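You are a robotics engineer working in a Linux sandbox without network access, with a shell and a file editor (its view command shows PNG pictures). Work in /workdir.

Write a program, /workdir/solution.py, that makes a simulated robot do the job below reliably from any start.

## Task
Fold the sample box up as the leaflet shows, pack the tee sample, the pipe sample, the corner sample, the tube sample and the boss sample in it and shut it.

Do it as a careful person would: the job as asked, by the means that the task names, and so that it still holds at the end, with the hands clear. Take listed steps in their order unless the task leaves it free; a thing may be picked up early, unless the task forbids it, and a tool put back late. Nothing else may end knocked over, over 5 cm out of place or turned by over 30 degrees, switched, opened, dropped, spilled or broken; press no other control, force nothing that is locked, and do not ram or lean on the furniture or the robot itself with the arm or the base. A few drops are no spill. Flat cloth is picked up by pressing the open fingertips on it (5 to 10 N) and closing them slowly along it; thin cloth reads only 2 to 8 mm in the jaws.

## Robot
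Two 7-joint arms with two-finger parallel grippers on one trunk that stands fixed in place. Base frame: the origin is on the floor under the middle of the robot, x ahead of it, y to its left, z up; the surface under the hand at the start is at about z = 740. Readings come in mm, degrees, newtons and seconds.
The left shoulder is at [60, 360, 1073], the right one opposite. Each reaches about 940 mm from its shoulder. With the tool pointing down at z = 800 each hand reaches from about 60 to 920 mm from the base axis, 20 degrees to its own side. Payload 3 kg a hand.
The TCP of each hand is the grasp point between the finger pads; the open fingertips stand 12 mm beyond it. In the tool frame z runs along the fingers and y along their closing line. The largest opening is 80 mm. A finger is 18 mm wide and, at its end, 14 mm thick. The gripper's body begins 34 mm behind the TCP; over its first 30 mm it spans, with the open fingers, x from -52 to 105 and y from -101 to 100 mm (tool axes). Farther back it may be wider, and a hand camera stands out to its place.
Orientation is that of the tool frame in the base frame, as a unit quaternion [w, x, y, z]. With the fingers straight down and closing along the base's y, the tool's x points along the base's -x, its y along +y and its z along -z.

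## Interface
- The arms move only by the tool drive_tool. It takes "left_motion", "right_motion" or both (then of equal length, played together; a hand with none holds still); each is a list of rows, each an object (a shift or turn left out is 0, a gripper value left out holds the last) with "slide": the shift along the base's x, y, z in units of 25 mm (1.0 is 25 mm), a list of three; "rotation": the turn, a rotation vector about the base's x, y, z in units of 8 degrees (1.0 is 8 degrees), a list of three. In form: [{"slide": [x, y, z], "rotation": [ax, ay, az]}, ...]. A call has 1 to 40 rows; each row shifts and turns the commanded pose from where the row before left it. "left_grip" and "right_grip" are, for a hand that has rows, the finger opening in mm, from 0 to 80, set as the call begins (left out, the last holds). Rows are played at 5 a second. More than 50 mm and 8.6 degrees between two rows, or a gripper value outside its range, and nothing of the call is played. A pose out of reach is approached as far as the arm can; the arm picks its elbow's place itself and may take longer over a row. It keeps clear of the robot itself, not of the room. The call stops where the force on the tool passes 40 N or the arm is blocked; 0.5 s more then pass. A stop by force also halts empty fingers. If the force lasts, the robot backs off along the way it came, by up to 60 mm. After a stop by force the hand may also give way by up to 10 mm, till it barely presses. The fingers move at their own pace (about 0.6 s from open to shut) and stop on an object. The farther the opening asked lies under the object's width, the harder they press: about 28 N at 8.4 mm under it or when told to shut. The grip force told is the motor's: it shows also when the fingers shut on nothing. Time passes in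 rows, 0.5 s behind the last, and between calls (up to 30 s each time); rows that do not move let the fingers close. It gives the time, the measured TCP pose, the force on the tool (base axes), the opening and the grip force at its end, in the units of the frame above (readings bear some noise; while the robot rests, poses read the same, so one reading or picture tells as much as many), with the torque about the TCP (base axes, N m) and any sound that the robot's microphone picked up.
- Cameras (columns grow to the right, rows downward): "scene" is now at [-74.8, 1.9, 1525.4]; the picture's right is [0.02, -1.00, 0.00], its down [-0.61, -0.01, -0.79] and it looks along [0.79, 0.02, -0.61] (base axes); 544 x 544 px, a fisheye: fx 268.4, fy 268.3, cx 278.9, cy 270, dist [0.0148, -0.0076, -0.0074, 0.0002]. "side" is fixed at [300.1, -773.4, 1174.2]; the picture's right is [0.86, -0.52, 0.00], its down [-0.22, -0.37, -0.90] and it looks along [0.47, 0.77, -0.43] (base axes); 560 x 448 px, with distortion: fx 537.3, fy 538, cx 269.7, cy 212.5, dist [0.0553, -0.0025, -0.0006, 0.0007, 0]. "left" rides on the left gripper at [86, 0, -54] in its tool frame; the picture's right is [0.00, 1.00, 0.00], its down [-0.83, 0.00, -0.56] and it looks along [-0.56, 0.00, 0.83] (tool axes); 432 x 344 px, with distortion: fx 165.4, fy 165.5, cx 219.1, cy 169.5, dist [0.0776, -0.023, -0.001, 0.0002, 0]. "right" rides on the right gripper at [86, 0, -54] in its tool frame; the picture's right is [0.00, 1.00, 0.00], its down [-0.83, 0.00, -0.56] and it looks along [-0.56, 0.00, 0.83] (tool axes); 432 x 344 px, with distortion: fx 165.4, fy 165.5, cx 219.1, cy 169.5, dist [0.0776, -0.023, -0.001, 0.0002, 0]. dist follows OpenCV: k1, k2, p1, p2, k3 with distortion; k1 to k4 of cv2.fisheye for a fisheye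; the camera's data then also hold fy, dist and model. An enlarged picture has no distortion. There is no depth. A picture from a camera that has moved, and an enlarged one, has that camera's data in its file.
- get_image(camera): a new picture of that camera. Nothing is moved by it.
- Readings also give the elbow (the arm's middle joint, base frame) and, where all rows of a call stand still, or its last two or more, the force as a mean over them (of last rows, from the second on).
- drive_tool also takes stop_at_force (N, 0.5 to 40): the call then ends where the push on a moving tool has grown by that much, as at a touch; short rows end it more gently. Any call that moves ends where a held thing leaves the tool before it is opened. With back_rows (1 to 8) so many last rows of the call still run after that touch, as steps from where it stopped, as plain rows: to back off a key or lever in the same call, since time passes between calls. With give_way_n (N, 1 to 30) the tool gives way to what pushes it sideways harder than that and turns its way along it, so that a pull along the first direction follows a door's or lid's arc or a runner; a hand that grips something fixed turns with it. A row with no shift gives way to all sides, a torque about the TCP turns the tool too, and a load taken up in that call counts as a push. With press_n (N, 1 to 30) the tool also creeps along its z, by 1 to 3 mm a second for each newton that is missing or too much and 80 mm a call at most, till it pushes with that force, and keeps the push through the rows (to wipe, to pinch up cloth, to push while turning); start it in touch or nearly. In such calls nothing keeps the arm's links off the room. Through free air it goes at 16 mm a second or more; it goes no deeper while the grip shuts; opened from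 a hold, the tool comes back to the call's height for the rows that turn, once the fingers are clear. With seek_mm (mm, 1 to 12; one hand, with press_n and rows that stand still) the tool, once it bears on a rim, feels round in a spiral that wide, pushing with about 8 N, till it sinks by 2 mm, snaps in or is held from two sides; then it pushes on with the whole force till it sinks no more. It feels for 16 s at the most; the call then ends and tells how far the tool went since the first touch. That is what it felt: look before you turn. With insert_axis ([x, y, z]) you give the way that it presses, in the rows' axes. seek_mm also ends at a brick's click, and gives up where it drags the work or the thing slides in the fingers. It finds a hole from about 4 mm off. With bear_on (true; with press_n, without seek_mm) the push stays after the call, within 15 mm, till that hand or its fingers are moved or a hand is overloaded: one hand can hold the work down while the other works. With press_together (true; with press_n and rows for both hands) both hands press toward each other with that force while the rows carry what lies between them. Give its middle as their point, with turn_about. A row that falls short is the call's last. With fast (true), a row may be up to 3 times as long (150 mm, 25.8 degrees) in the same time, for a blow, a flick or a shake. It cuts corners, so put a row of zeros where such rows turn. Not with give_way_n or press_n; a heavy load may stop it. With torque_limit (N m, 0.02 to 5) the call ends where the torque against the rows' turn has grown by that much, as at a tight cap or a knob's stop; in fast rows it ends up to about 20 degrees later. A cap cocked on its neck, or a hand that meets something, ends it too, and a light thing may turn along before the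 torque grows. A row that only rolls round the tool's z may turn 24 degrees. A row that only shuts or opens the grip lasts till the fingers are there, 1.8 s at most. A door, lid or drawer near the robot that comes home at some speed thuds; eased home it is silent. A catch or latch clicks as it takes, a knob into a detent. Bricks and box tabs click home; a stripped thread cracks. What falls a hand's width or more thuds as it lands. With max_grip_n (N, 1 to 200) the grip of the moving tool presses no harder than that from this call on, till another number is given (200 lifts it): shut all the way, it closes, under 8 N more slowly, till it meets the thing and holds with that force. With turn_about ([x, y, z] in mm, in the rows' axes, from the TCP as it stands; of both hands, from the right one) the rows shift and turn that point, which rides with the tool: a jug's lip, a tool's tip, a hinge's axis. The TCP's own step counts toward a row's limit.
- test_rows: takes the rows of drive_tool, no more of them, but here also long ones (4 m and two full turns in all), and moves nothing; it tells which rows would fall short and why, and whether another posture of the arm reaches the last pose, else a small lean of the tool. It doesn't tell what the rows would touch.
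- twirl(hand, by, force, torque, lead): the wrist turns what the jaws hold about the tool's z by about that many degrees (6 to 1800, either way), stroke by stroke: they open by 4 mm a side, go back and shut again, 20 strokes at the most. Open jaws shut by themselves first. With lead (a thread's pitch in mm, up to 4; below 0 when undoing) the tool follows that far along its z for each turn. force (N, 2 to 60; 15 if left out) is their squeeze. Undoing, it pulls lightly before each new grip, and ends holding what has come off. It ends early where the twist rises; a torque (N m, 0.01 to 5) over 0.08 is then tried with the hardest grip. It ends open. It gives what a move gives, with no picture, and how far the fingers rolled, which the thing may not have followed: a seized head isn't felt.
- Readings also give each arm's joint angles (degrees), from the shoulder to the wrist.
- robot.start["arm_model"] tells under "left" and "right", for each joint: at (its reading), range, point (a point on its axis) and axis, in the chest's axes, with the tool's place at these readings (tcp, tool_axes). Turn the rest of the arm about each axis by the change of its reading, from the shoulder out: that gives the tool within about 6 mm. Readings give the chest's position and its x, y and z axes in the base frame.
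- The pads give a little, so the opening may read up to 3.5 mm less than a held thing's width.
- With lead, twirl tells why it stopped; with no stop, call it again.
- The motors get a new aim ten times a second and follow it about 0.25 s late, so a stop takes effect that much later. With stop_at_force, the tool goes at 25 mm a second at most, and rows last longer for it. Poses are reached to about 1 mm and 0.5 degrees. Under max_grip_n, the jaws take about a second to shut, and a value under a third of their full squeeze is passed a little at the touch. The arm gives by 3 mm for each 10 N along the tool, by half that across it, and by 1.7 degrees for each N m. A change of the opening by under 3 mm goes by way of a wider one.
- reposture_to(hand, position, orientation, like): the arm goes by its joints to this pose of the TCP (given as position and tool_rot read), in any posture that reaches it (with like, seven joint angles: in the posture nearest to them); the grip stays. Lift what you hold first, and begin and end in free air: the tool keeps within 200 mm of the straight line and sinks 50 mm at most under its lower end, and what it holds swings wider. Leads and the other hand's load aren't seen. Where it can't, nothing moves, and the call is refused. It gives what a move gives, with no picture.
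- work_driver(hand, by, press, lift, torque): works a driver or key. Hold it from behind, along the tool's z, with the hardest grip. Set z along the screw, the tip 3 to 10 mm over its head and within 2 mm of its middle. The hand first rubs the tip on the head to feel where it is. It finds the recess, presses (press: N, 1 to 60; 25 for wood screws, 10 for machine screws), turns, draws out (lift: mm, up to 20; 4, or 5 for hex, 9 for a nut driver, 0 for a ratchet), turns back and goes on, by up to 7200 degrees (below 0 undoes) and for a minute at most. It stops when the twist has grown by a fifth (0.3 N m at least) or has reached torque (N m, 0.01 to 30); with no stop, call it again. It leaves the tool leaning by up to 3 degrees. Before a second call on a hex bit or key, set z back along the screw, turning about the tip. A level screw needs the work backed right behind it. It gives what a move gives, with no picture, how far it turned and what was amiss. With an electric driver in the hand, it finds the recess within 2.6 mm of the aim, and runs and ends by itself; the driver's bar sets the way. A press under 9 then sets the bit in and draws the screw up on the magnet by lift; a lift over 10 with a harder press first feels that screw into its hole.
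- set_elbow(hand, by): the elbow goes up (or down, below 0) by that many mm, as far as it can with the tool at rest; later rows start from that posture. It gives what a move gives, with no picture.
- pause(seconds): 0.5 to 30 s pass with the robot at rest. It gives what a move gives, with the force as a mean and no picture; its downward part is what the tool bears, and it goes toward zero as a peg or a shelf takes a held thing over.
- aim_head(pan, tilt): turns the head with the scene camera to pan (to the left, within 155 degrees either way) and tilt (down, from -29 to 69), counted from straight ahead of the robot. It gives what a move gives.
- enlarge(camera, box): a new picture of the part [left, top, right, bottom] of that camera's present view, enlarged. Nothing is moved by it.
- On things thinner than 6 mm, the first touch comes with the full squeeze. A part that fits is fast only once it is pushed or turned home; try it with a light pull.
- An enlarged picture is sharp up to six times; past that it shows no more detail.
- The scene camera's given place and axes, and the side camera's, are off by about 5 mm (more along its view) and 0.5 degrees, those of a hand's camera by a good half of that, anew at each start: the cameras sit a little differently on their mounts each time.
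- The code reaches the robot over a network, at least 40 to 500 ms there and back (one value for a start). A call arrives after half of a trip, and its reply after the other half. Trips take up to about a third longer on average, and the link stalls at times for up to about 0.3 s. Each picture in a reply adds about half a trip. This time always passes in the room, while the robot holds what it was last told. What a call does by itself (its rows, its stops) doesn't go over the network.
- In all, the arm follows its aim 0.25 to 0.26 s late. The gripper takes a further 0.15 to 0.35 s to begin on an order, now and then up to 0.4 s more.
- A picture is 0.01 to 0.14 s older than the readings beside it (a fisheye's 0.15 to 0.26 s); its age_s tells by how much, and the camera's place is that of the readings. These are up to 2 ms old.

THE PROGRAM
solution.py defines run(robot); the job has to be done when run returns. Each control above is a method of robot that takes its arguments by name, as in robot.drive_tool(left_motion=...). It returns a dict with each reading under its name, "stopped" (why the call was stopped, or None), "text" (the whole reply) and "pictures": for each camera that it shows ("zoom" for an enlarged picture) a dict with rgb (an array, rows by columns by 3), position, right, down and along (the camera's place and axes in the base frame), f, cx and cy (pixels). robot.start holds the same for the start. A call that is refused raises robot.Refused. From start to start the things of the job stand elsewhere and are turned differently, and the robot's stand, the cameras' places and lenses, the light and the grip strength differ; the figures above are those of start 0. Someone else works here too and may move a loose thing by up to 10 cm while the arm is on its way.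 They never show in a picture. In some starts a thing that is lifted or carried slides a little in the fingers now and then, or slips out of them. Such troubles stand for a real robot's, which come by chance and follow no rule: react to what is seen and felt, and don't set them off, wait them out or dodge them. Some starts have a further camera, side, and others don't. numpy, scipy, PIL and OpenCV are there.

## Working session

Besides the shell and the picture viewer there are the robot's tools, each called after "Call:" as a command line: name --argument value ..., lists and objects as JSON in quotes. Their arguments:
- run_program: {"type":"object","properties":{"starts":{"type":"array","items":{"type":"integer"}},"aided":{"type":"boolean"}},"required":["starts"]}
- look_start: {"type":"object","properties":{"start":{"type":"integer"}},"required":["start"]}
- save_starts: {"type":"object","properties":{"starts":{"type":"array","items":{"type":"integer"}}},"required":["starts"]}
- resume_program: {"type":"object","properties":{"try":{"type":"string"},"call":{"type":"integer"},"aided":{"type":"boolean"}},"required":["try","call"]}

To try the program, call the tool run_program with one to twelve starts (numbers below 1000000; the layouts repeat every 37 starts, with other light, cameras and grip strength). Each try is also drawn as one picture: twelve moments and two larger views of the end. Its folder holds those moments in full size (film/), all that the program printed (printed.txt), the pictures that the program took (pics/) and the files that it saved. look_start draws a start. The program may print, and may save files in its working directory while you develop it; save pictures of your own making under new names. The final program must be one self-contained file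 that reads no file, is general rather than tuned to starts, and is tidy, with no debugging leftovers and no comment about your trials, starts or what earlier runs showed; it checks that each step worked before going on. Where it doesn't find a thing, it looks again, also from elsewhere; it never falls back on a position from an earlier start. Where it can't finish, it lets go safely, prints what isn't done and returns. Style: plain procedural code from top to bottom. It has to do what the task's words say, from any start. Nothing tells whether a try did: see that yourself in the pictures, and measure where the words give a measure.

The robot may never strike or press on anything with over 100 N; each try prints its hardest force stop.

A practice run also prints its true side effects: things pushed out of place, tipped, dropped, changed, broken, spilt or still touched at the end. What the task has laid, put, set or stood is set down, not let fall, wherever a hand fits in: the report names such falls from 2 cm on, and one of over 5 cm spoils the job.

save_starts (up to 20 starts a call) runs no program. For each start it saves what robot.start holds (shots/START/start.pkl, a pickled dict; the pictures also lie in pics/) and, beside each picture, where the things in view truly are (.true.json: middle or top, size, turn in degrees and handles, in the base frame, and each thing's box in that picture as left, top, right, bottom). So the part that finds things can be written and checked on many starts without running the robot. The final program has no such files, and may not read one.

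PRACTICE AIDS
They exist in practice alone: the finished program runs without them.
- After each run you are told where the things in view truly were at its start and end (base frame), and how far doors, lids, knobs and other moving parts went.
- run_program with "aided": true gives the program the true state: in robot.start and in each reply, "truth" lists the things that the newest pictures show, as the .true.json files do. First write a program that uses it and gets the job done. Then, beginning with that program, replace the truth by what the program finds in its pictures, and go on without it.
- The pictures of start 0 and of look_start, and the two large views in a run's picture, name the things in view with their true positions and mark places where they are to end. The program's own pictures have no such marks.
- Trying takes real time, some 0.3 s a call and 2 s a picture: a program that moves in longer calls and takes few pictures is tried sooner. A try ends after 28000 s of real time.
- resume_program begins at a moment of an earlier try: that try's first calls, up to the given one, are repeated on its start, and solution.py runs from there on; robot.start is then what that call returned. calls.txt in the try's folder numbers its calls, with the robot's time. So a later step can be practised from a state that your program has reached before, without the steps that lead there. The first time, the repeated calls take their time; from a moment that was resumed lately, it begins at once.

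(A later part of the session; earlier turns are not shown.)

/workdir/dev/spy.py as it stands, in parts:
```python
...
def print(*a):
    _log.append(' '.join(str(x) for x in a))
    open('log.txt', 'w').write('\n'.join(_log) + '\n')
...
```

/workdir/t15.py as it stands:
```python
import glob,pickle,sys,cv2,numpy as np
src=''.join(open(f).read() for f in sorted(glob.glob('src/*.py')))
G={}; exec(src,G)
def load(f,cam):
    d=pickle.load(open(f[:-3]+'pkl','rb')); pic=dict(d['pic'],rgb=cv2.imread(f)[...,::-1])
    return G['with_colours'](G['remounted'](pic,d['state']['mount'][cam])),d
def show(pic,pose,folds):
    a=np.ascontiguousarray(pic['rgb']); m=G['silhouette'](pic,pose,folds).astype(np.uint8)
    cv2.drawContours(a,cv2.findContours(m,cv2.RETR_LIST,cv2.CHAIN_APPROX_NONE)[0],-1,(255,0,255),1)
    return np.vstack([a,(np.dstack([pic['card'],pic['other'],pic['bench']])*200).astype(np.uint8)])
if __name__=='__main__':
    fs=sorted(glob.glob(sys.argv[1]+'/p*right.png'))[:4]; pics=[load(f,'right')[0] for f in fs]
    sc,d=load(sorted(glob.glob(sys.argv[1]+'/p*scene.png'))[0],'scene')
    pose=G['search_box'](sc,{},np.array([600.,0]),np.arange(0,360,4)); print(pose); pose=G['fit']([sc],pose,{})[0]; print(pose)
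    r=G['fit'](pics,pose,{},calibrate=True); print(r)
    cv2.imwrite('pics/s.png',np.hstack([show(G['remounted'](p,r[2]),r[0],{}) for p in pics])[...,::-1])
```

Call:
run_program --starts '[1,13,26,6,0,2,4,5]' --aided true

```text
start 1: the program ran to its end; ended at 1224 s after 532 calls; force stops 2, the hardest at 40 N; side effects: none; picture: runs/053_start1/film.png
truly, at the start (base frame, mm): sample box middle [530.0, -255.0, 741.0], turned -150.0 degrees; tee sample middle [543.0, 31.0, 755.0], turned 95.0 degrees; sample box inside top [530.0, -257.0, 743.0], turned -150.0 degrees; pipe sample middle [542.0, 239.0, 755.0], turned -90.0 degrees; corner sample middle [421.0, 83.0, 755.0], turned 9.0 degrees; tube sample middle [744.0, -72.0, 755.0], turned -19.0 degrees; boss sample middle [622.0, 95.0, 754.0], turned 119.0 degrees; sample box back wall middle [583.0, -348.0, 741.0], turned to -0.0 degrees (shut 90.0, open 0.0); sample box right back ear middle [481.0, -406.0, 741.0], turned to 0.0 degrees (shut 90.0, open 0.0); sample box lid middle [633.0, -437.0, 741.0], turned to 0.0 degrees (shut 90.0, open 0.0); sample box right side middle [428.0, -313.0, 741.0], turned to 0.0 degrees (shut 90.0, open 0.0); sample box right lid wing middle [542.0, -492.0, 741.0], turned to 0.0 degrees (shut 90.0, open 0.0); sample box left back ear middle [684.0, -290.0, 741.0], turned to 0.0 degrees (shut 90.0, open 0.0); sample box left lid wing middle [728.0, -387.0, 741.0], turned to 0.0 degrees (shut 90.0, open 0.0); sample box left side middle [631.0, -197.0, 741.0], turned to 0.0 degrees (shut 90.0, open 0.0); sample box lid flap middle [682.0, -521.0, 741.0], turned to 0.0 degrees (shut 90.0, open 0.0)
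truly, at the end (base frame, mm): sample box middle [452.0, 20.0, 741.0], turned -180.0 degrees
truly, parts that move: sample box back wall turns from 90 (shut) to 0 (open) degrees: -0 at the start, -0.1 to 90.5 on the way, 87.5 at the end; sample box right back ear turns from 90 (shut) to 0 (open) degrees: 0 at the start, -16 to 155.2 on the way, 89.4 at the end; sample box lid turns from 90 (shut) to 0 (open) degrees: 0 at the start, -0.8 to 92 on the way, 92 at the end; sample box right side turns from 90 (shut) to 0 (open) degrees: 0 at the start, 0 to 142 on the way, 89.2 at the end; sample box right lid wing turns from 90 (shut) to 0 (open) degrees: 0 at the start, 0 to 160.5 on the way, 92.6 at the end; sample box left back ear turns from 90 (shut) to 0 (open) degrees: 0 at the start, -23.4 to 154.3 on the way, 89.5 at the end; sample box left lid wing turns from 90 (shut) to 0 (open) degrees: 0 at the start, 0 to 166 on the way, 89.7 at the end; sample box left side turns from 90 (shut) to 0 (open) degrees: 0 at the start, 0 to 144.7 on the way, 90.1 at the end

start 13: the program ran to its end; ended at 978 s after 477 calls; force stops 0; side effects: none; picture: runs/053_start13/film.png
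truly, at the start (base frame, mm): sample box middle [682.0, -104.0, 741.0], turned 173.0 degrees; tee sample middle [880.0, 72.0, 755.0], turned -157.0 degrees; sample box inside top [682.0, -105.0, 743.0], turned 173.0 degrees; pipe sample middle [562.0, 97.0, 755.0], turned -139.0 degrees; corner sample middle [676.0, 116.0, 755.0], turned -156.0 degrees; tube sample middle [753.0, 271.0, 755.0], turned 127.0 degrees; boss sample middle [873.0, 242.0, 754.0], turned 118.0 degrees; sample box right side middle [566.0, -89.0, 741.0], turned to 0.0 degrees (shut 90.0, open 0.0); sample box back wall middle [669.0, -210.0, 741.0], turned to -0.0 degrees (shut 90.0, open 0.0); sample box right back ear middle [553.0, -195.0, 741.0], turned to 0.0 degrees (shut 90.0, open 0.0); sample box front wall middle [696.0, 3.0, 741.0], turned to -0.0 degrees (shut 90.0, open 0.0); sample box right front ear middle [580.0, 17.0, 741.0], turned to -0.0 degrees (shut 90.0, open 0.0); sample box left side middle [799.0, -118.0, 741.0], turned to 0.0 degrees (shut 90.0, open 0.0); sample box wall top middle [699.0, 31.0, 741.0], turned to -0.0 degrees (shut 90.0, open 0.0); sample box left back ear middle [785.0, -224.0, 741.0], turned to 0.0 degrees (shut 90.0, open 0.0); sample box lid middle [657.0, -311.0, 741.0], turned to 0.0 degrees (shut 90.0, open 0.0)
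truly, at the end (base frame, mm): sample box middle [598.0, 19.0, 741.0], turned -180.0 degrees; tee sample middle [548.0, 50.0, 758.0], turned -90.0 degrees; sample box inside top [598.0, 17.0, 743.0], turned -180.0 degrees; pipe sample middle [630.0, -8.0, 758.0], turned -144.0 degrees; corner sample middle [637.0, 50.0, 758.0], turned -90.0 degrees; tube sample middle [569.0, -13.0, 758.0], turned 91.0 degrees; boss sample middle [594.0, 48.0, 757.0], turned 91.0 degrees; sample box lid middle [599.0, -190.0, 741.0], turned to -0.0 degrees (shut 90.0, open 0.0); sample box right lid wing middle [493.0, -194.0, 742.0], turned to 0.4 degrees (shut 90.0, open 0.0); sample box lid flap middle [600.0, -279.0, 758.0], turned to 53.1 degrees (shut 90.0, open 0.0); sample box back wall middle [599.0, -88.0, 741.0], turned to 0.0 degrees (shut 90.0, open 0.0); sample box left lid wing middle [685.0, -193.0, 761.0], turned to 95.6 degrees (shut 90.0, open 0.0); sample box right back ear middle [535.0, -60.0, 768.0], turned to 89.8 degrees (shut 90.0, open 0.0); sample box left back ear middle [662.0, -59.0, 767.0], turned to 90.1 degrees (shut 90.0, open 0.0); sample box right side middle [506.0, 19.0, 767.0], turned to 88.8 degrees (shut 90.0, open 0.0); sample box left side middle [690.0, 19.0, 767.0], turned to 90.3 degrees (shut 90.0, open 0.0)
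truly, parts that move: sample box right side turns from 90 (shut) to 0 (open) degrees: 0 at the start, 0 to 142.7 on the way, 88.8 at the end; sample box back wall turns from 90 (shut) to 0 (open) degrees: -0 at the start, -0.7 to 9.7 on the way, 0 at the end; sample box right back ear turns from 90 (shut) to 0 (open) degrees: 0 at the start, -18 to 154.4 on the way, 89.8 at the end; sample box front wall turns from 90 (shut) to 0 (open) degrees: -0 at the start, -0.1 to 90.9 on the way, 89.5 at the end; sample box right front ear turns from 90 (shut) to 0 (open) degrees: -0 at the start, -18 to 153.7 on the way, 89.6 at the end; sample box left side turns from 90 (shut) to 0 (open) degrees: 0 at the start, 0 to 144.2 on the way, 90.3 at the end; sample box wall top turns from 90 (shut) to 0 (open) degrees: -0 at the start, -0.2 to 97.6 on the way, 81.6 at the end; sample box left back ear turns from 90 (shut) to 0 (open) degrees: 0 at the start, -22.1 to 154.9 on the way, 90.1 at the end

start 26: the program ran to its end; ended at 1338 s after 620 calls; force stops 2, the hardest at 40 N; side effects: none; picture: runs/053_start26/film.png
truly, at the start (base frame, mm): sample box middle [644.0, -242.0, 741.0], turned -159.0 degrees; tee sample middle [399.0, 79.0, 755.0], turned 74.0 degrees; sample box inside top [645.0, -244.0, 743.0], turned -159.0 degrees; pipe sample middle [522.0, 0.0, 755.0], turned 111.0 degrees; corner sample middle [558.0, 133.0, 755.0], turned -50.0 degrees; tube sample middle [406.0, -49.0, 755.0], turned -28.0 degrees; boss sample middle [653.0, -4.0, 754.0], turned 111.0 degrees; sample box right side middle [535.0, -284.0, 741.0], turned to 0.0 degrees (shut 90.0, open 0.0); sample box right back ear middle [573.0, -384.0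, 741.0], turned to 0.0 degrees (shut 90.0, open 0.0); sample box back wall middle [682.0, -342.0, 741.0], turned to -0.0 degrees (shut 90.0, open 0.0); sample box right front ear middle [496.0, -184.0, 741.0], turned to -0.0 degrees (shut 90.0, open 0.0); sample box front wall middle [606.0, -142.0, 741.0], turned to -0.0 degrees (shut 90.0, open 0.0); sample box wall top middle [595.0, -115.0, 741.0], turned to -0.0 degrees (shut 90.0, open 0.0); sample box right lid wing middle [620.0, -479.0, 741.0], turned to 0.0 degrees (shut 90.0, open 0.0); sample box inner wall middle [585.0, -89.0, 741.0], turned to -0.0 degrees (shut 90.0, open 0.0); sample box left side middle [754.0, -200.0, 741.0], turned to 0.0 degrees (shut 90.0, open 0.0)
truly, at the end (base frame, mm): sample box middle [453.0, 24.0, 741.0], turned -179.0 degrees
truly, parts that move: sample box right side turns from 90 (shut) to 0 (open) degrees: 0 at the start, 0 to 139 on the way, 89.3 at the end; sample box right back ear turns from 90 (shut) to 0 (open) degrees: 0 at the start, -9.1 to 155.7 on the way, 89.5 at the end; sample box back wall turns from 90 (shut) to 0 (open) degrees: -0 at the start, -0.1 to 90.5 on the way, 88.1 at the end; sample box right front ear turns from 90 (shut) to 0 (open) degrees: -0 at the start, -9.1 to 155.8 on the way, 89.6 at the end; sample box front wall turns from 90 (shut) to 0 (open) degrees: -0 at the start, -1.4 to 91.2 on the way, 89.6 at the end; sample box wall top turns from 90 (shut) to 0 (open) degrees: -0 at the start, -0.2 to 81.2 on the way, 76.8 at the end; sample box right lid wing turns from 90 (shut) to 0 (open) degrees: 0 at the start, 0 to 160.3 on the way, 92.4 at the end; sample box inner wall turns from 90 (shut) to 0 (open) degrees: -0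 at the start, -0 to 120.1 on the way, 102.2 at the end

start 6: the program ran to its end; ended at 1460 s after 608 calls; force stops 7, the hardest at 44 N; side effects: none; picture: runs/053_start6/film.png
truly, at the start (base frame, mm): sample box middle [601.0, -142.0, 741.0], turned -25.0 degrees; tee sample middle [468.0, 93.0, 755.0], turned 7.0 degrees; sample box inside top [602.0, -141.0, 743.0], turned -25.0 degrees; pipe sample middle [606.0, 371.0, 755.0], turned -121.0 degrees; corner sample middle [540.0, 196.0, 755.0], turned 118.0 degrees; tube sample middle [458.0, 171.0, 755.0], turned -4.0 degrees; boss sample middle [605.0, 212.0, 754.0], turned -172.0 degrees; sample box left side middle [495.0, -93.0, 741.0], turned to 0.0 degrees (shut 90.0, open 0.0); sample box left back ear middle [541.0, 4.0, 741.0], turned to 0.0 degrees (shut 90.0, open 0.0); sample box left front ear middle [450.0, -190.0, 741.0], turned to -0.0 degrees (shut 90.0, open 0.0); sample box back wall middle [647.0, -45.0, 741.0], turned to 0.0 degrees (shut 90.0, open 0.0); sample box front wall middle [556.0, -240.0, 741.0], turned to 0.0 degrees (shut 90.0, open 0.0); sample box wall top middle [544.0, -266.0, 741.0], turned to -0.0 degrees (shut 90.0, open 0.0); sample box inner wall middle [531.0, -291.0, 741.0], turned to -0.0 degrees (shut 90.0, open 0.0); sample box left lid wing middle [595.0, 95.0, 741.0], turned to 0.0 degrees (shut 90.0, open 0.0); sample box right side middle [708.0, -192.0, 741.0], turned to 0.0 degrees (shut 90.0, open 0.0)
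truly, at the end (base frame, mm): sample box middle [504.0, 18.0, 741.0], turned -179.0 degrees; tee sample middle [450.0, 44.0, 758.0], turned 91.0 degrees; sample box inside top [504.0, 16.0, 743.0], turned -179.0 degrees; pipe sample middle [533.0, -16.0, 758.0], turned -165.0 degrees; corner sample middle [567.0, 46.0, 758.0], turned 91.0 degrees; tube sample middle [471.0, -18.0, 758.0], turned 91.0 degrees; boss sample middle [498.0, 45.0, 757.0], turned -180.0 degrees
truly, parts that move: sample box left side turns from 90 (shut) to 0 (open) degrees: 0 at the start, 0 to 143.7 on the way, 90.5 at the end; sample box left back ear turns from 90 (shut) to 0 (open) degrees: 0 at the start, -20.7 to 154.2 on the way, 89.6 at the end; sample box left front ear turns from 90 (shut) to 0 (open) degrees: -0 at the start, -20.7 to 155.1 on the way, 89.6 at the end; sample box back wall turns from 90 (shut) to 0 (open) degrees: 0 at the start, -1.4 to 90.5 on the way, 50.4 at the end; sample box front wall turns from 90 (shut) to 0 (open) degrees: 0 at the start, -3 to 91.2 on the way, 89.5 at the end; sample box wall top turns from 90 (shut) to 0 (open) degrees: -0 at the start, -0.2 to 92 on the way, 80.7 at the end; sample box inner wall turns from 90 (shut) to 0 (open) degrees: -0 at the start, -0 to 109.7 on the way, 98.4 at the end; sample box left lid wing turns from 90 (shut) to 0 (open) degrees: 0 at the start, 0 to 165.5 on the way, 89.7 at the end

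start 0: the program ran to its end; ended at 1031 s after 491 calls; force stops 1, the hardest at 40 N; side effects: none; picture: runs/053_start0/film.png
truly, at the start (base frame, mm): sample box middle [706.0, -92.0, 741.0], turned 170.0 degrees; tee sample middle [576.0, 105.0, 755.0], turned -93.0 degrees; sample box inside top [706.0, -94.0, 743.0], turned 170.0 degrees; pipe sample middle [629.0, 189.0, 755.0], turned -41.0 degrees; corner sample middle [736.0, 311.0, 755.0], turned -138.0 degrees; tube sample middle [830.0, 137.0, 755.0], turned 88.0 degrees; boss sample middle [748.0, 146.0, 754.0], turned 169.0 degrees; sample box back wall middle [688.0, -198.0, 741.0], turned to -0.0 degrees (shut 90.0, open 0.0); sample box right back ear middle [573.0, -178.0, 741.0], turned to 0.0 degrees (shut 90.0, open 0.0); sample box right side middle [590.0, -73.0, 741.0], turned to 0.0 degrees (shut 90.0, open 0.0); sample box lid middle [671.0, -299.0, 741.0], turned to 0.0 degrees (shut 90.0, open 0.0); sample box right lid wing middle [565.0, -284.0, 741.0], turned to 0.0 degrees (shut 90.0, open 0.0); sample box left back ear middle [804.0, -217.0, 741.0], turned to 0.0 degrees (shut 90.0, open 0.0); sample box left side middle [821.0, -112.0, 741.0], turned to 0.0 degrees (shut 90.0, open 0.0); sample box left lid wing middle [776.0, -320.0, 741.0], turned to 0.0 degrees (shut 90.0, open 0.0); sample box front wall middle [724.0, 13.0, 741.0], turned to -0.0 degrees (shut 90.0, open 0.0)
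truly, at the end (base frame, mm): sample box middle [587.0, 22.0, 741.0], turned 180.0 degrees; tee sample middle [536.0, 54.0, 758.0], turned -90.0 degrees; sample box inside top [587.0, 20.0, 743.0], turned 180.0 degrees; pipe sample middle [618.0, -4.0, 758.0], turned -114.0 degrees; corner sample middle [623.0, 52.0, 758.0], turned -90.0 degrees; tube sample middle [557.0, -10.0, 758.0], turned 90.0 degrees; boss sample middle [582.0, 58.0, 757.0], turned -179.0 degrees; sample box lid middle [587.0, -187.0, 741.0], turned to -0.0 degrees (shut 90.0, open 0.0); sample box right lid wing middle [480.0, -191.0, 742.0], turned to 0.0 degrees (shut 90.0, open 0.0); sample box lid flap middle [587.0, -277.0, 758.0], turned to 51.4 degrees (shut 90.0, open 0.0); sample box back wall middle [587.0, -85.0, 741.0], turned to 0.0 degrees (shut 90.0, open 0.0); sample box right back ear middle [523.0, -56.0, 768.0], turned to 90.2 degrees (shut 90.0, open 0.0); sample box left lid wing middle [672.0, -191.0, 761.0], turned to 96.2 degrees (shut 90.0, open 0.0); sample box left back ear middle [650.0, -56.0, 767.0], turned to 90.6 degrees (shut 90.0, open 0.0); sample box right side middle [495.0, 22.0, 767.0], turned to 88.7 degrees (shut 90.0, open 0.0); sample box left side middle [678.0, 22.0, 767.0], turned to 90.4 degrees (shut 90.0, open 0.0)
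truly, parts that move: sample box back wall turns from 90 (shut) to 0 (open) degrees: -0 at the start, -0.6 to 7.2 on the way, 0 at the end; sample box right back ear turns from 90 (shut) to 0 (open) degrees: 0 at the start, -18.2 to 155 on the way, 90.2 at the end; sample box right side turns from 90 (shut) to 0 (open) degrees: 0 at the start, 0 to 142.8 on the way, 88.7 at the end; sample box lid turns from 90 (shut) to 0 (open) degrees: 0 at the start, 0 to 2.5 on the way, -0 at the end; sample box right lid wing turns from 90 (shut) to 0 (open) degrees: 0 at the start, 0 to 0 on the way, 0 at the end; sample box left back ear turns from 90 (shut) to 0 (open) degrees: 0 at the start, -21.6 to 155.4 on the way, 90.6 at the end; sample box left side turns from 90 (shut) to 0 (open) degrees: 0 at the start, 0 to 144 on the way, 90.4 at the end; sample box left lid wing turns from 90 (shut) to 0 (open) degrees: 0 at the start, 0 to 163.6 on the way, 96.2 at the end

start 2: the program ran to its end; ended at 1114 s after 511 calls; force stops 1, the hardest at 40 N; side effects: none; picture: runs/053_start2/film.png
truly, at the start (base frame, mm): sample box middle [638.0, -89.0, 741.0], turned -173.0 degrees; tee sample middle [695.0, 250.0, 755.0], turned 92.0 degrees; sample box inside top [638.0, -91.0, 743.0], turned -173.0 degrees; pipe sample middle [737.0, 113.0, 755.0], turned -80.0 degrees; corner sample middle [636.0, 353.0, 755.0], turned -105.0 degrees; tube sample middle [458.0, 249.0, 755.0], turned 82.0 degrees; boss sample middle [534.0, 204.0, 754.0], turned 155.0 degrees; sample box back wall middle [651.0, -196.0, 741.0], turned to -0.0 degrees (shut 90.0, open 0.0); sample box right back ear middle [535.0, -210.0, 741.0], turned to 0.0 degrees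 (shut 90.0, open 0.0); sample box lid middle [664.0, -297.0, 741.0], turned to 0.0 degrees (shut 90.0, open 0.0); sample box left back ear middle [767.0, -181.0, 741.0], turned to 0.0 degrees (shut 90.0, open 0.0); sample box right side middle [522.0, -104.0, 741.0], turned to 0.0 degrees (shut 90.0, open 0.0); sample box left side middle [754.0, -75.0, 741.0], turned to 0.0 degrees (shut 90.0, open 0.0); sample box right lid wing middle [559.0, -314.0, 741.0], turned to 0.0 degrees (shut 90.0, open 0.0); sample box left lid wing middle [770.0, -287.0, 741.0], turned to 0.0 degrees (shut 90.0, open 0.0); sample box front wall middle [624.0, 17.0, 741.0], turned to -0.0 degrees (shut 90.0, open 0.0)
truly, at the end (base frame, mm): sample box middle [503.0, 21.0, 741.0], turned -180.0 degrees
truly, parts that move: sample box back wall turns from 90 (shut) to 0 (open) degrees: -0 at the start, -3.1 to 90.5 on the way, 87.4 at the end; sample box right back ear turns from 90 (shut) to 0 (open) degrees: 0 at the start, -14.8 to 155.3 on the way, 89.5 at the end; sample box lid turns from 90 (shut) to 0 (open) degrees: 0 at the start, -0.9 to 91.4 on the way, 91.4 at the end; sample box left back ear turns from 90 (shut) to 0 (open) degrees: 0 at the start, -21.9 to 154.9 on the way, 89.4 at the end; sample box right side turns from 90 (shut) to 0 (open) degrees: 0 at the start, 0 to 141.7 on the way, 89.1 at the end; sample box left side turns from 90 (shut) to 0 (open) degrees: 0 at the start, 0 to 144.1 on the way, 89.8 at the end; sample box right lid wing turns from 90 (shut) to 0 (open) degrees: 0 at the start, 0 to 158.5 on the way, 91.4 at the end; sample box left lid wing turns from 90 (shut) to 0 (open) degrees: 0 at the start, 0 to 166.8 on the way, 90.3 at the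 end

start 4: the program ran to its end; ended at 1104 s after 527 calls; force stops 0; side effects: none; picture: runs/053_start4/film.png
truly, at the start (base frame, mm): sample box middle [579.0, -86.0, 741.0], turned -168.0 degrees; tee sample middle [595.0, 140.0, 755.0], turned -89.0 degrees; sample box inside top [580.0, -87.0, 743.0], turned -168.0 degrees; pipe sample middle [737.0, 60.0, 755.0], turned 162.0 degrees; corner sample middle [826.0, 79.0, 755.0], turned 135.0 degrees; tube sample middle [678.0, 182.0, 755.0], turned -99.0 degrees; boss sample middle [563.0, 221.0, 754.0], turned 105.0 degrees; sample box back wall middle [601.0, -191.0, 741.0], turned to -0.0 degrees (shut 90.0, open 0.0); sample box left back ear middle [716.0, -166.0, 741.0], turned to 0.0 degrees (shut 90.0, open 0.0); sample box lid middle [622.0, -291.0, 741.0], turned to 0.0 degrees (shut 90.0, open 0.0); sample box left side middle [694.0, -62.0, 741.0], turned to 0.0 degrees (shut 90.0, open 0.0); sample box right back ear middle [487.0, -214.0, 741.0], turned to 0.0 degrees (shut 90.0, open 0.0); sample box left lid wing middle [727.0, -272.0, 741.0], turned to 0.0 degrees (shut 90.0, open 0.0); sample box right side middle [465.0, -110.0, 741.0], turned to 0.0 degrees (shut 90.0, open 0.0); sample box right lid wing middle [518.0, -315.0, 741.0], turned to 0.0 degrees (shut 90.0, open 0.0); sample box front wall middle [558.0, 19.0, 741.0], turned to -0.0 degrees (shut 90.0, open 0.0)
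truly, at the end (base frame, mm): sample box middle [503.0, 21.0, 741.0], turned -179.0 degrees
truly, parts that move: sample box back wall turns from 90 (shut) to 0 (open) degrees: -0 at the start, -1.8 to 90.5 on the way, 87.6 at the end; sample box left back ear turns from 90 (shut) to 0 (open) degrees: 0 at the start, -17.8 to 154.1 on the way, 89.5 at the end; sample box lid turns from 90 (shut) to 0 (open) degrees: 0 at the start, -0.8 to 94 on the way, 94 at the end; sample box left side turns from 90 (shut) to 0 (open) degrees: 0 at the start, 0 to 142.6 on the way, 90 at the end; sample box right back ear turns from 90 (shut) to 0 (open) degrees: 0 at the start, -13 to 155.4 on the way, 89.7 at the end; sample box left lid wing turns from 90 (shut) to 0 (open) degrees: 0 at the start, 0 to 163.4 on the way, 90.2 at the end; sample box right side turns from 90 (shut) to 0 (open) degrees: 0 at the start, 0 to 140.9 on the way, 89.5 at the end; sample box right lid wing turns from 90 (shut) to 0 (open) degrees: 0 at the start, 0 to 153.5 on the way, 89.1 at the end

start 5: the program ran to its end; ended at 407 s after 184 calls; force stops 1, the hardest at 40 N; side effects: none; picture: runs/053_start5/film.png
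truly, at the start (base frame, mm): sample box middle [588.0, -163.0, 741.0], turned 149.0 degrees; tee sample middle [467.0, 293.0, 755.0], turned 113.0 degrees; sample box inside top [588.0, -164.0, 743.0], turned 149.0 degrees; pipe sample middle [635.0, 157.0, 755.0], turned -98.0 degrees; corner sample middle [689.0, 85.0, 755.0], turned -143.0 degrees; tube sample middle [441.0, 49.0, 755.0], turned -23.0 degrees; boss sample middle [493.0, 128.0, 754.0], turned -62.0 degrees; sample box back wall middle [533.0, -255.0, 741.0], turned to -0.0 degrees (shut 90.0, open 0.0); sample box left back ear middle [634.0, -314.0, 741.0], turned to 0.0 degrees (shut 90.0, open 0.0); sample box left side middle [689.0, -223.0, 741.0], turned to 0.0 degrees (shut 90.0, open 0.0); sample box right back ear middle [433.0, -194.0, 741.0], turned to 0.0 degrees (shut 90.0, open 0.0); sample box lid middle [481.0, -342.0, 741.0], turned to 0.0 degrees (shut 90.0, open 0.0); sample box right side middle [488.0, -102.0, 741.0], turned to 0.0 degrees (shut 90.0, open 0.0); sample box left lid wing middle [570.0, -400.0, 741.0], turned to 0.0 degrees (shut 90.0, open 0.0); sample box front wall middle [644.0, -71.0, 741.0], turned to -0.0 degrees (shut 90.0, open 0.0); sample box right lid wing middle [388.0, -290.0, 741.0], turned to 0.0 degrees (shut 90.0, open 0.0)
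truly, at the end (base frame, mm): sample box middle [497.0, -162.0, 741.0], turned 150.0 degrees; tee sample middle [467.0, 293.0, 755.0], turned 113.0 degrees; sample box inside top [496.0, -164.0, 743.0], turned 150.0 degrees; pipe sample middle [737.0, 66.0, 755.0], turned -7.0 degrees; corner sample middle [748.0, 151.0, 755.0], turned -90.0 degrees; tube sample middle [556.0, 273.0, 755.0], turned 90.0 degrees; boss sample middle [722.0, 227.0, 754.0], turned 0.0 degrees; sample box right side middle [416.0, -115.0, 767.0], turned to 85.9 degrees (shut 90.0, open 0.0); sample box back wall middle [443.0, -255.0, 742.0], turned to 0.0 degrees (shut 90.0, open 0.0); sample box right back ear middle [358.0, -205.0, 767.0], turned to -10.1 degrees (shut 90.0, open 0.0); sample box left side middle [598.0, -222.0, 742.0], turned to 0.3 degrees (shut 90.0, open 0.0); sample box front wall middle [551.0, -70.0, 742.0], turned to 0.4 degrees (shut 90.0, open 0.0); sample box right front ear middle [466.0, -20.0, 767.0], turned to -10.1 degrees (shut 90.0, open 0.0); sample box left back ear middle [544.0, -314.0, 742.0], turned to 0.3 degrees (shut 90.0, open 0.0); sample box wall top middle [566.0, -45.0, 742.0], turned to -0.0 degrees (shut 90.0, open 0.0); sample box left front ear middle [652.0, -129.0, 742.0], turned to -0.0 degrees (shut 90.0, open 0.0)
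truly, parts that move: sample box back wall turns from 90 (shut) to 0 (open) degrees: -0 at the start, -0 to 0.2 on the way, 0 at the end; sample box left back ear turns from 90 (shut) to 0 (open) degrees: 0 at the start, 0 to 0.3 on the way, 0.3 at the end; sample box left side turns from 90 (shut) to 0 (open) degrees: 0 at the start, 0 to 0.3 on the way, 0.3 at the end; sample box right back ear turns from 90 (shut) to 0 (open) degrees: 0 at the start, -23.2 to 0.2 on the way, -10.1 at the end; sample box lid turns from 90 (shut) to 0 (open) degrees: 0 at the start, 0 to 0 on the way, -0 at the end; sample box right side turns from 90 (shut) to 0 (open) degrees: 0 at the start, 0 to 144.5 on the way, 85.9 at the end; sample box left lid wing turns from 90 (shut) to 0 (open) degrees: 0 at the start, 0 to 0 on the way, 0 at the end; sample box front wall turns from 90 (shut) to 0 (open) degrees: -0 at the start, -0 to 0.6 on the way, 0.4 at the end
```

```bash
cd /workdir && ./brief.sh 053
```

```text
=== 053_start0
 | blank@1: | room@13: ut ut | first side up@85: ns=0/0 fs=0/0; ut ns=82/83 fs=0/0; | second side up@125: ns=82/83 fs=0/0; s0.68; s0.62 ns=82/83 fs=84/83; | back ears in@160: s0.59 nbe=0/-6 fbe=0/-8; s0.60 nbe=90/91 fbe=90/91; | front ears in@190: s0.57 nfe=0/-6 ffe=0/-8; s0.68 nfe=90/91 ffe=90/91; | front wall@220: s0.68; <[257] heard: click, click> | samples@270: A0 A1823 ut A3900 A5450 <packing the samples: the left jaws read 0.0 mm> A5222 A7180 A8994 | flap@422: f=0/0; <[431] stopped in row 4 (right hand): the force on the tool passed its limit at 40 N (the readings are from after the stop); the commanded pose is now the measured one> f=52/52; | far wing@449: fw=0/0; <[471] left hand (row 2: the arm would meet the other arm; short by 5.0 mm and 0.0 degrees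)> <creasing the far wing: the left hand fell short> <[473] left hand (row 1: the arm would meet the other arm; short by 12.0 mm and 0.0 degrees)> <[474] left hand (row 1: the arm would meet the other arm; short by 37.0 mm and 0.0 degrees)> <creasing the far wing: the left hand fell short> <[476] left hand (row 1: the arm would meet the other arm; short by 12.0 mm and 0.0 degrees)> <[477] left hand (row 1: the arm would meet the other arm; short by 36.0 mm and 0.0 degrees)> <creasing the far wing: the left hand fell short> <[479] left hand (row 1: the arm would meet the other arm; short by 11.0 mm and 0.0 degrees)> <[480] left hand (row 1: the arm would meet the other arm; short by 34.0 mm and 0.0 degrees)> <creasing the far wing: the left hand fell short> <[482] left hand (row 1: the arm would meet the other arm; short by 13.0 mm and 0.0 degrees)> <[483] left hand (row 1: the arm would meet the other arm; short by 36.0 mm and 0.0 degrees)> <creasing the far wing: the left hand fell short> <[485] left hand (row 1: the arm would meet the other arm; short by 13.0 mm and 0.0 degrees)> <[486] left hand (row 1: the arm would meet the other arm; short by 37.0 mm and 0.0 degrees)> <creasing the far wing: the left hand fell short> <[488] left hand (row 1: the arm would meet the other arm; short by 12.0 mm and 0.0 degrees)> <[490] left hand (row 1: the arm would meet the other arm; short by 11.0 mm and 0.0 degrees)> <Not done: creasing the far wing, and the steps after it.> <t=1031>
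=== 053_start1
 | blank@1: | room@13: ut ut <[83] drive_tool left [-61. -37. 117. 138.  25.  37. -82.]> <[86] drive_tool left [-102.  -23.  145.  144.   38.   21. -163.]> ut | first side up@99: ns=0/0 fs=0/0; <[106] stopped in row 3 (right hand): the force on the tool passed its limit at 40 N (the readings are from after the stop); the commanded pose is now the measured one> <[124] stopped in row 3 (right hand): the force on the tool passed its limit at 40 N (the readings are from after the stop); the commanded pose is now the measured one> ns=82/82 fs=0/0; | second side up@146: ns=83/82 fs=0/0; s0.63 ns=82/82 fs=84/84 ffe=0/-9 fbe=0/-9; | back ears in@182: s0.62 nbe=0/-4 ffe=0/-9 fbe=0/-9; nbe=90/91 ffe=0/-9 fbe=90/90; | front ears in@211: nfe=0/-4 ffe=0/-9; nfe=90/91 ffe=90/91; | front wall@240: <[273] heard: click, click> | samples@288: A0 ut A1497 A3127 ut A4773 A6589 ut A8823 | flap@411: f=0/0; f=55/55; | far wing@436: fw=0/0; fw=97/98; | near wing@462: nw=0/0; ut nw=93/94; | lid@482: <[482] shut False ns=89 fs=90 nbe=90 fbe=90 nfe=90 ffe=90 f=90 r=79 i=100 f=55 fw=98 nw=93 || fw=90 iw=98 lbe=90 ls=90 rbe=90 rfe=90 rs=89 wt=81> <[531] shut True ns=89 fs=90 nbe=90 fbe=90 nfe=90 ffe=90 f=90 r=79 i=100 f=55 fw=98 nw=93 b=88 l=90 ||> <The box is folded, packed and shut.> <t=1223>
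=== 053_start13
 | blank@1: | room@13: ut ut | first side up@91: ns=0/0 fs=0/0; ut ns=82/82 fs=0/0; | second side up@122: ns=82/82 fs=0/0; s0.68; s0.61 ns=82/82 fs=84/83; | back ears in@157: s0.61 nbe=0/-6 fbe=0/-8; s0.69 nbe=90/90 fbe=90/90; | front ears in@186: nfe=0/-6 ffe=0/-8; nfe=90/90 ffe=90/91; | front wall@216: <[249] heard: click, click> | samples@264: A0 A1943 A3848 <packing the samples: the left jaws read 0.0 mm> ut A3822 A5860 ut A7495 A9472 | flap@409: f=0/0; f=53/53; | far wing@435: fw=0/0; <[457] left hand (row 2: the arm would meet the other arm; short by 7.0 mm and 0.0 degrees)> <creasing the far wing: the left hand fell short> <[459] left hand (row 1: the arm would meet the other arm; short by 12.0 mm and 0.0 degrees)> <[460] left hand (row 1: the arm would meet the other arm; short by 34.0 mm and 0.0 degrees)> <creasing the far wing: the left hand fell short> <[462] left hand (row 1: the arm would meet the other arm; short by 13.0 mm and 0.0 degrees)> <[463] left hand (row 1: the arm would meet the other arm; short by 36.0 mm and 0.0 degrees)> <creasing the far wing: the left hand fell short> <[465] left hand (row 1: the arm would meet the other arm; short by 12.0 mm and 0.0 degrees)> <[466] left hand (row 1: the arm would meet the other arm; short by 35.0 mm and 0.0 degrees)> <creasing the far wing: the left hand fell short> <[468] left hand (row 1: the arm would meet the other arm; short by 12.0 mm and 0.0 degrees)> <[469] left hand (row 1: the arm would meet the other arm; short by 35.0 mm and 0.0 degrees)> <creasing the far wing: the left hand fell short> <[471] left hand (row 1: the arm would meet the other arm; short by 13.0 mm and 0.0 degrees)> <[472] left hand (row 1: the arm would meet the other arm; short by 36.0 mm and 0.0 degrees)> <creasing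 the far wing: the left hand fell short> <[474] left hand (row 1: the arm would meet the other arm; short by 13.0 mm and 0.0 degrees)> <[476] left hand (row 1: the arm would meet the other arm; short by 12.0 mm and 0.0 degrees)> <Not done: creasing the far wing, and the steps after it.> <t=978>
=== 053_start2
 | blank@1: | room@13: ut ut <making room: the left jaws read 0.0 mm> | first side up@80: ns=0/0 fs=0/0; <[96] stopped in row 3 (right hand): the force on the tool passed its limit at 40 N (the readings are from after the stop); the commanded pose is now the measured one> <[105] drive_tool left [-44. -18. 108. 153.  33.  13.  46.]> <[106] drive_tool left [-79. -49. 149. 125.  49.   6.  44.]> ut ns=82/82 fs=0/0; | second side up@119: ns=82/82 fs=0/0; ns=82/82 fs=83/83; | back ears in@153: s0.69 nbe=0/-1 fbe=0/-8; nbe=90/91 fbe=90/91; | front ears in@183: nfe=0/-1 ffe=0/-8; nfe=90/91 ffe=90/90; | front wall@212: <[245] heard: click, click> | samples@260: A0 A1506 A3625 A5444 A7171 A8929 | flap@389: f=0/0; f=56/56; | far wing@415: fw=0/0; fw=98/98; | near wing@441: nw=5/0; ut nw=91/92; | lid@461: <[461] shut False ns=88 fs=90 nbe=90 fbe=90 nfe=90 ffe=90 f=90 r=79 i=100 f=57 fw=99 nw=91 || fw=90 iw=97 lbe=90 ls=90 rbe=90 rs=89 wt=82> <[510] shut True ns=88 fs=90 nbe=90 fbe=90 nfe=90 ffe=90 f=90 r=79 i=100 f=57 fw=99 nw=91 b=90 l=90 ||> <The box is folded, packed and shut.> <t=1113>
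=== 053_start26
 | blank@1: | room@13: ut ut <[73] stopped in row 5 (left hand): the held thing left the tool; the commanded pose is now the measured one> <making room: stopped in row 5 (left hand): the held thing left the tool; the commanded pose is now the measured one> <[76] drive_tool left [-147.   49.  120.  150.  -45.   68.  -85.]> ut <[87] stopped in row 2 (left hand): the held thing left the tool; the commanded pose is now the measured one> <making room: stopped in row 2 (left hand): the held thing left the tool; the commanded pose is now the measured one> <[93] drive_tool left [ -70.  -27.  132.  139.    2.   17. -104.]> ut | first side up@125: ns=0/0 fs=0/0; <[142] stopped in row 3 (right hand): the force on the tool passed its limit at 40 N (the readings are from after the stop); the commanded pose is now the measured one> <[151] drive_tool left [-36. -52. 109. 126.  56.  42.  64.]> <[160] drive_tool left [-118.  -24.  140.  120.   23.   43.  -82.]> ut ns=81/80 fs=0/0; | second side up@165: ns=81/80 fs=0/0; ut s0.66 ns=80/80 fs=83/84; | back ears in@202: s0.69 nbe=0/-1 fbe=0/-8; nbe=90/91 fbe=90/91; | front ears in@232: nfe=0/-1 ffe=0/-8; nfe=90/91 ffe=90/91; | front wall@261: <locking the front wall: the tabs did not click in> <[342] heard: click, click> | samples@355: A0 ut ut A1594 A3678 <[425] stopped in row 10 (left hand): the held thing left the tool; the commanded pose is now the measured one> <packing the samples: stopped in row 10 (left hand): the held thing left the tool; the commanded pose is now the measured one> ut A3750 A5300 ut A7224 A9235 | flap@498: f=0/0; <[507] stopped in row 5 (right hand): the force on the tool passed its limit at 40 N (the readings are from after the stop); the commanded pose is now the measured one> ut f=50/50; | far wing@525: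 fw=0/0; fw=98/98; | near wing@551: nw=6/0; nw=92/94; | lid@570: <[570] shut False ns=88 fs=90 nbe=90 fbe=90 nfe=90 ffe=90 f=90 r=79 i=100 f=49 fw=99 nw=92 || fw=90 iw=100 lbe=90 ls=90 rbe=90 rfe=90 rs=89 wt=79> <[619] shut True ns=88 fs=90 nbe=90 fbe=90 nfe=90 ffe=90 f=90 r=79 i=100 f=49 fw=99 nw=92 b=89 l=89 ||> <The box is folded, packed and shut.> <t=1336>
=== 053_start4
 | blank@1: | room@13: ut | first side up@84: ns=0/0 fs=0/0; <[109] drive_tool left [-43. -20. 108. 152.  35.  14.  50.]> <[110] drive_tool left [-77. -50. 147. 123.  48.   8.  49.]> ut ns=81/82 fs=0/0; | second side up@124: ns=82/82 fs=0/0; s0.68 ns=81/82 fs=83/82; | back ears in@159: s0.67 nbe=0/-1 fbe=0/-5; nbe=90/91 fbe=90/90; | front ears in@188: nfe=0/-1 ffe=0/-5; nfe=90/91 ffe=90/90; | front wall@217: <[266] heard: click, click> | samples@281: A0 A1895 A3465 ut A4991 A6364 ut A8158 | flap@406: f=0/0; ut f=52/53; | far wing@432: fw=0/0; fw=96/96; | near wing@458: nw=5/0; nw=88/90; | lid@477: <[477] shut False ns=88 fs=90 nbe=90 fbe=90 nfe=90 ffe=90 f=90 r=79 i=100 f=52 fw=96 nw=88 || fw=90 iw=99 lbe=90 ls=90 rbe=90 rfe=90 rs=89 wt=80> <[526] shut True ns=88 fs=90 nbe=90 fbe=90 nfe=90 ffe=90 f=90 r=79 i=100 f=52 fw=96 nw=88 b=87 l=90 ||> <The box is folded, packed and shut.> <t=1103>
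=== 053_start5
 | blank@1: | room@13: ut ut | first side up@85: ns=0/0 fs=0/0; <[92] stopped in row 3 (right hand): the force on the tool passed its limit at 40 N (the readings are from after the stop); the commanded pose is now the measured one> ut s0.69 ns=0/83 fs=0/0; ns=0/83; s0.65 ns=0/86 nfe=0/-10 nbe=0/-10 fs=0/0; s0.66 ns=0/86 nfe=0/-10 nbe=0/-10 fs=0/0; s0.66 ns=0/86 nfe=0/-10 nbe=0/-10; s0.68 ns=0/86 nfe=0/-10 nbe=0/-10 fs=0/0; <Not done: folding the first side up, and the steps after it.> <t=407>
=== 053_start6
 | blank@1: | room@13: ut <[66] drive_tool left [-86. -26. 126. 139.   5.  34. -68.]> <[70] drive_tool left [-125.  -25.  158.  145.   39.   15. -186.]> ut | first side up@82: ns=0/0 fs=0/0; <[98] stopped in row 3 (right hand): the force on the tool passed its limit at 40 N (the readings are from after the stop); the commanded pose is now the measured one> <[113] stopped in row 12 (right hand): the force on the tool passed its limit at 40 N (the readings are from after the stop); the commanded pose is now the measured one> <folding the first side up: stopped in row 12 (right hand): the force on the tool passed its limit at 40 N (the readings are from after the stop); the commanded pose is no> ut ns=1/0 fs=69/69; <[125] stopped in row 3 (right hand): the force on the tool passed its limit at 40 N (the readings are from after the stop); the commanded pose is now the measured one> ns=0/0 fs=83/84; | second side up@147: ns=0/0 fs=0/84; <folding the second side up: the box does not look as it should> ns=0/0 fs=84/84; s0.69; ut s0.68 ns=82/82 fs=84/84; | back ears in@207: s0.68 nbe=0/-1 fbe=0/-8; nbe=90/91 fbe=90/90; | front ears in@237: nfe=0/-0 ffe=0/-8; nfe=90/91 ffe=90/91; | front wall@266: <[299] heard: click, click> | samples@314: A0 A1476 ut A3030 A4737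 <[404] stopped in row 8 (left hand): the held thing left the tool; the commanded pose is now the measured one> <packing the samples: stopped in row 8 (left hand): the held thing left the tool; the commanded pose is now the measured one> A4732 A6040 ut A8255 | flap@458: f=0/0; ut f=54/54; | far wing@485: fw=0/0; fw=97/98; | near wing@511: nw=0/0; nw=89/90; | lid@530: <[530] shut False ns=88 fs=91 nbe=90 fbe=90 nfe=90 ffe=90 f=90 r=79 i=100 f=54 fw=97 nw=89 || fw=90 iw=98 lbe=90 ls=91 rbe=90 rfe=90 rs=89 wt=81> <[569] drive_tool left [ -68.   14.   70.  147.   34.   32. -117.]> <[571] stopped in row 9 (right hand): the force on the tool passed its limit at 41 N (the readings are from after the stop); the commanded pose is now the measured one> <shutting the lid: stopped in row 9 (right hand): the force on the tool passed its limit at 41 N (the readings are from after the stop); the commanded pose is now the meas> ut <[578] shut False ns=88 fs=91 nbe=90 fbe=90 nfe=90 ffe=90 f=90 r=79 i=100 f=54 fw=97 nw=89 b=34 l=65 ||> <[581] stopped in row 3 (right hand): the force on the tool passed its limit at 42 N (the readings are from after the stop); the commanded pose is now the measured one> <shutting the lid: stopped in row 3 (right hand): the force on the tool passed its limit at 42 N (the readings are from after the stop); the commanded pose is now the meas> <[587] shut False ns=88 fs=91 nbe=90 fbe=90 nfe=90 ffe=90 f=90 r=79 i=100 f=54 fw=97 nw=89 b=34 l=65 ||> <[590] stopped in row 3 (right hand): the force on the tool passed its limit at 40 N (the readings are from after the stop); the commanded pose is now the measured one> <shutting the lid: stopped in row 3 (right hand): the force on the tool passed its limit at 40 N (the readings are from after the stop); the commanded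 pose is now the meas> <[596] shut False ns=88 fs=91 nbe=90 fbe=90 nfe=90 ffe=90 f=90 r=79 i=100 f=54 fw=97 nw=89 b=34 l=65 ||> <[599] stopped in row 3 (right hand): the force on the tool passed its limit at 44 N (the readings are from after the stop); the commanded pose is now the measured one> <shutting the lid: stopped in row 3 (right hand): the force on the tool passed its limit at 44 N (the readings are from after the stop); the commanded pose is now the meas> <[605] shut False ns=88 fs=91 nbe=90 fbe=90 nfe=90 ffe=90 f=90 r=79 i=100 f=54 fw=97 nw=89 b=34 l=65 ||> <Not done: shutting the lid, and the steps after it.> <t=1460>
```

```bash
cd /workdir && sed -n '/first side/,$p' runs/053_start5/log.txt | cut -c1-200; ls runs/053_start5/p01* | tr '\n' ' '; cat > t17.py <<'E'
# t17.py RUN call1 call2 name... : mismatch curves + overlay
import sys,glob,cv2,numpy as np
from t15 import *
run=sys.argv[1]; fs=[glob.glob(f'runs/{run}/p{int(c):04d}_*.png')[0] for c in sys.argv[2:4]]
L=[load(f,'right') for f in fs]; pics=[l[0] for l in L]; st=L[0][1]['state']
pose,folds=st['box'],dict(st['folds']); print(pose,folds)
for name in sys.argv[4:]:
    print(name,[round(float(G['mismatch'](pics,pose,{**folds,name:a})),3) for a in range(0,111,10)])
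cv2.imwrite('pics/s.png',np.hstack([show(p,pose,folds) for p in pics]+[show(p,pose,{**folds,sys.argv[4]:83}) for p in pics])[...,::-1])
E
```

```text
## folding the first side up call 85 t=153
   [89] box [ 590. -163.  -31.] err [ 1.7  0.1 -0.1] 0.90 ns=0/0 fs=0/0
   [92] stopped in row 3 (right hand): the force on the tool passed its limit at 40 N (the readings are from after the stop); the commanded pose is now the measured one
   [98] box [ 499. -160.  -28.] err [ 0.9 -0.8 -0.5] 0.76 
   [111] reposture_to left [ 17.  16.   2. 124.  -1.  40. -70.]
   [115] box [ 502. -160.  -29.] err [ 1.1 -0.   0.4] 0.69 ns=0/83 fs=0/0
   [124] box [ 497. -160.  -28.] err [ 1.5 -0.7 -0.3] 0.71 ns=0/83
   [140] box [ 499. -161.  -29.] err [ 1.  -0.7 -0.1] 0.65 ns=0/86 nfe=0/-10 nbe=0/-10 fs=0/0
   [156] box [ 501. -162.  -30.] err [ 1.5 -0.6  0.3] 0.66 ns=0/86 nfe=0/-10 nbe=0/-10 fs=0/0
   [165] box [ 495. -161.  -29.] err [ 1.  -0.3 -0.5] 0.66 ns=0/86 nfe=0/-10 nbe=0/-10
   [181] box [ 498. -163.  -30.] err [ 1.1 -0.9 -0.4] 0.68 ns=0/86 nfe=0/-10 nbe=0/-10 fs=0/0
Not done: folding the first side up, and the steps after it.
t=407
runs/053_start5/p0113_right.pkl runs/053_start5/p0113_right.png runs/053_start5/p0115_right.pkl runs/053_start5/p0115_right.png runs/053_start5/p0122_right.pkl runs/053_start5/p0122_right.png runs/053_start5/p0124_right.pkl runs/053_start5/p0124_right.png runs/053_start5/p0138_right.pkl runs/053_start5/p0138_right.png runs/053_start5/p0140_right.pkl runs/053_start5/p0140_right.png runs/053_start5/p0154_right.pkl runs/053_start5/p0154_right.png runs/053_start5/p0156_right.pkl runs/053_start5/p0156_right.png runs/053_start5/p0163_right.pkl runs/053_start5/p0163_right.png runs/053_start5/p0165_right.pkl runs/053_start5/p0165_right.png runs/053_start5/p0179_right.pkl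 runs/053_start5/p0179_right.png runs/053_start5/p0181_right.pkl runs/053_start5/p0181_right.png runs/053_start5/p0184_left.pkl runs/053_start5/p0184_left.png 
```

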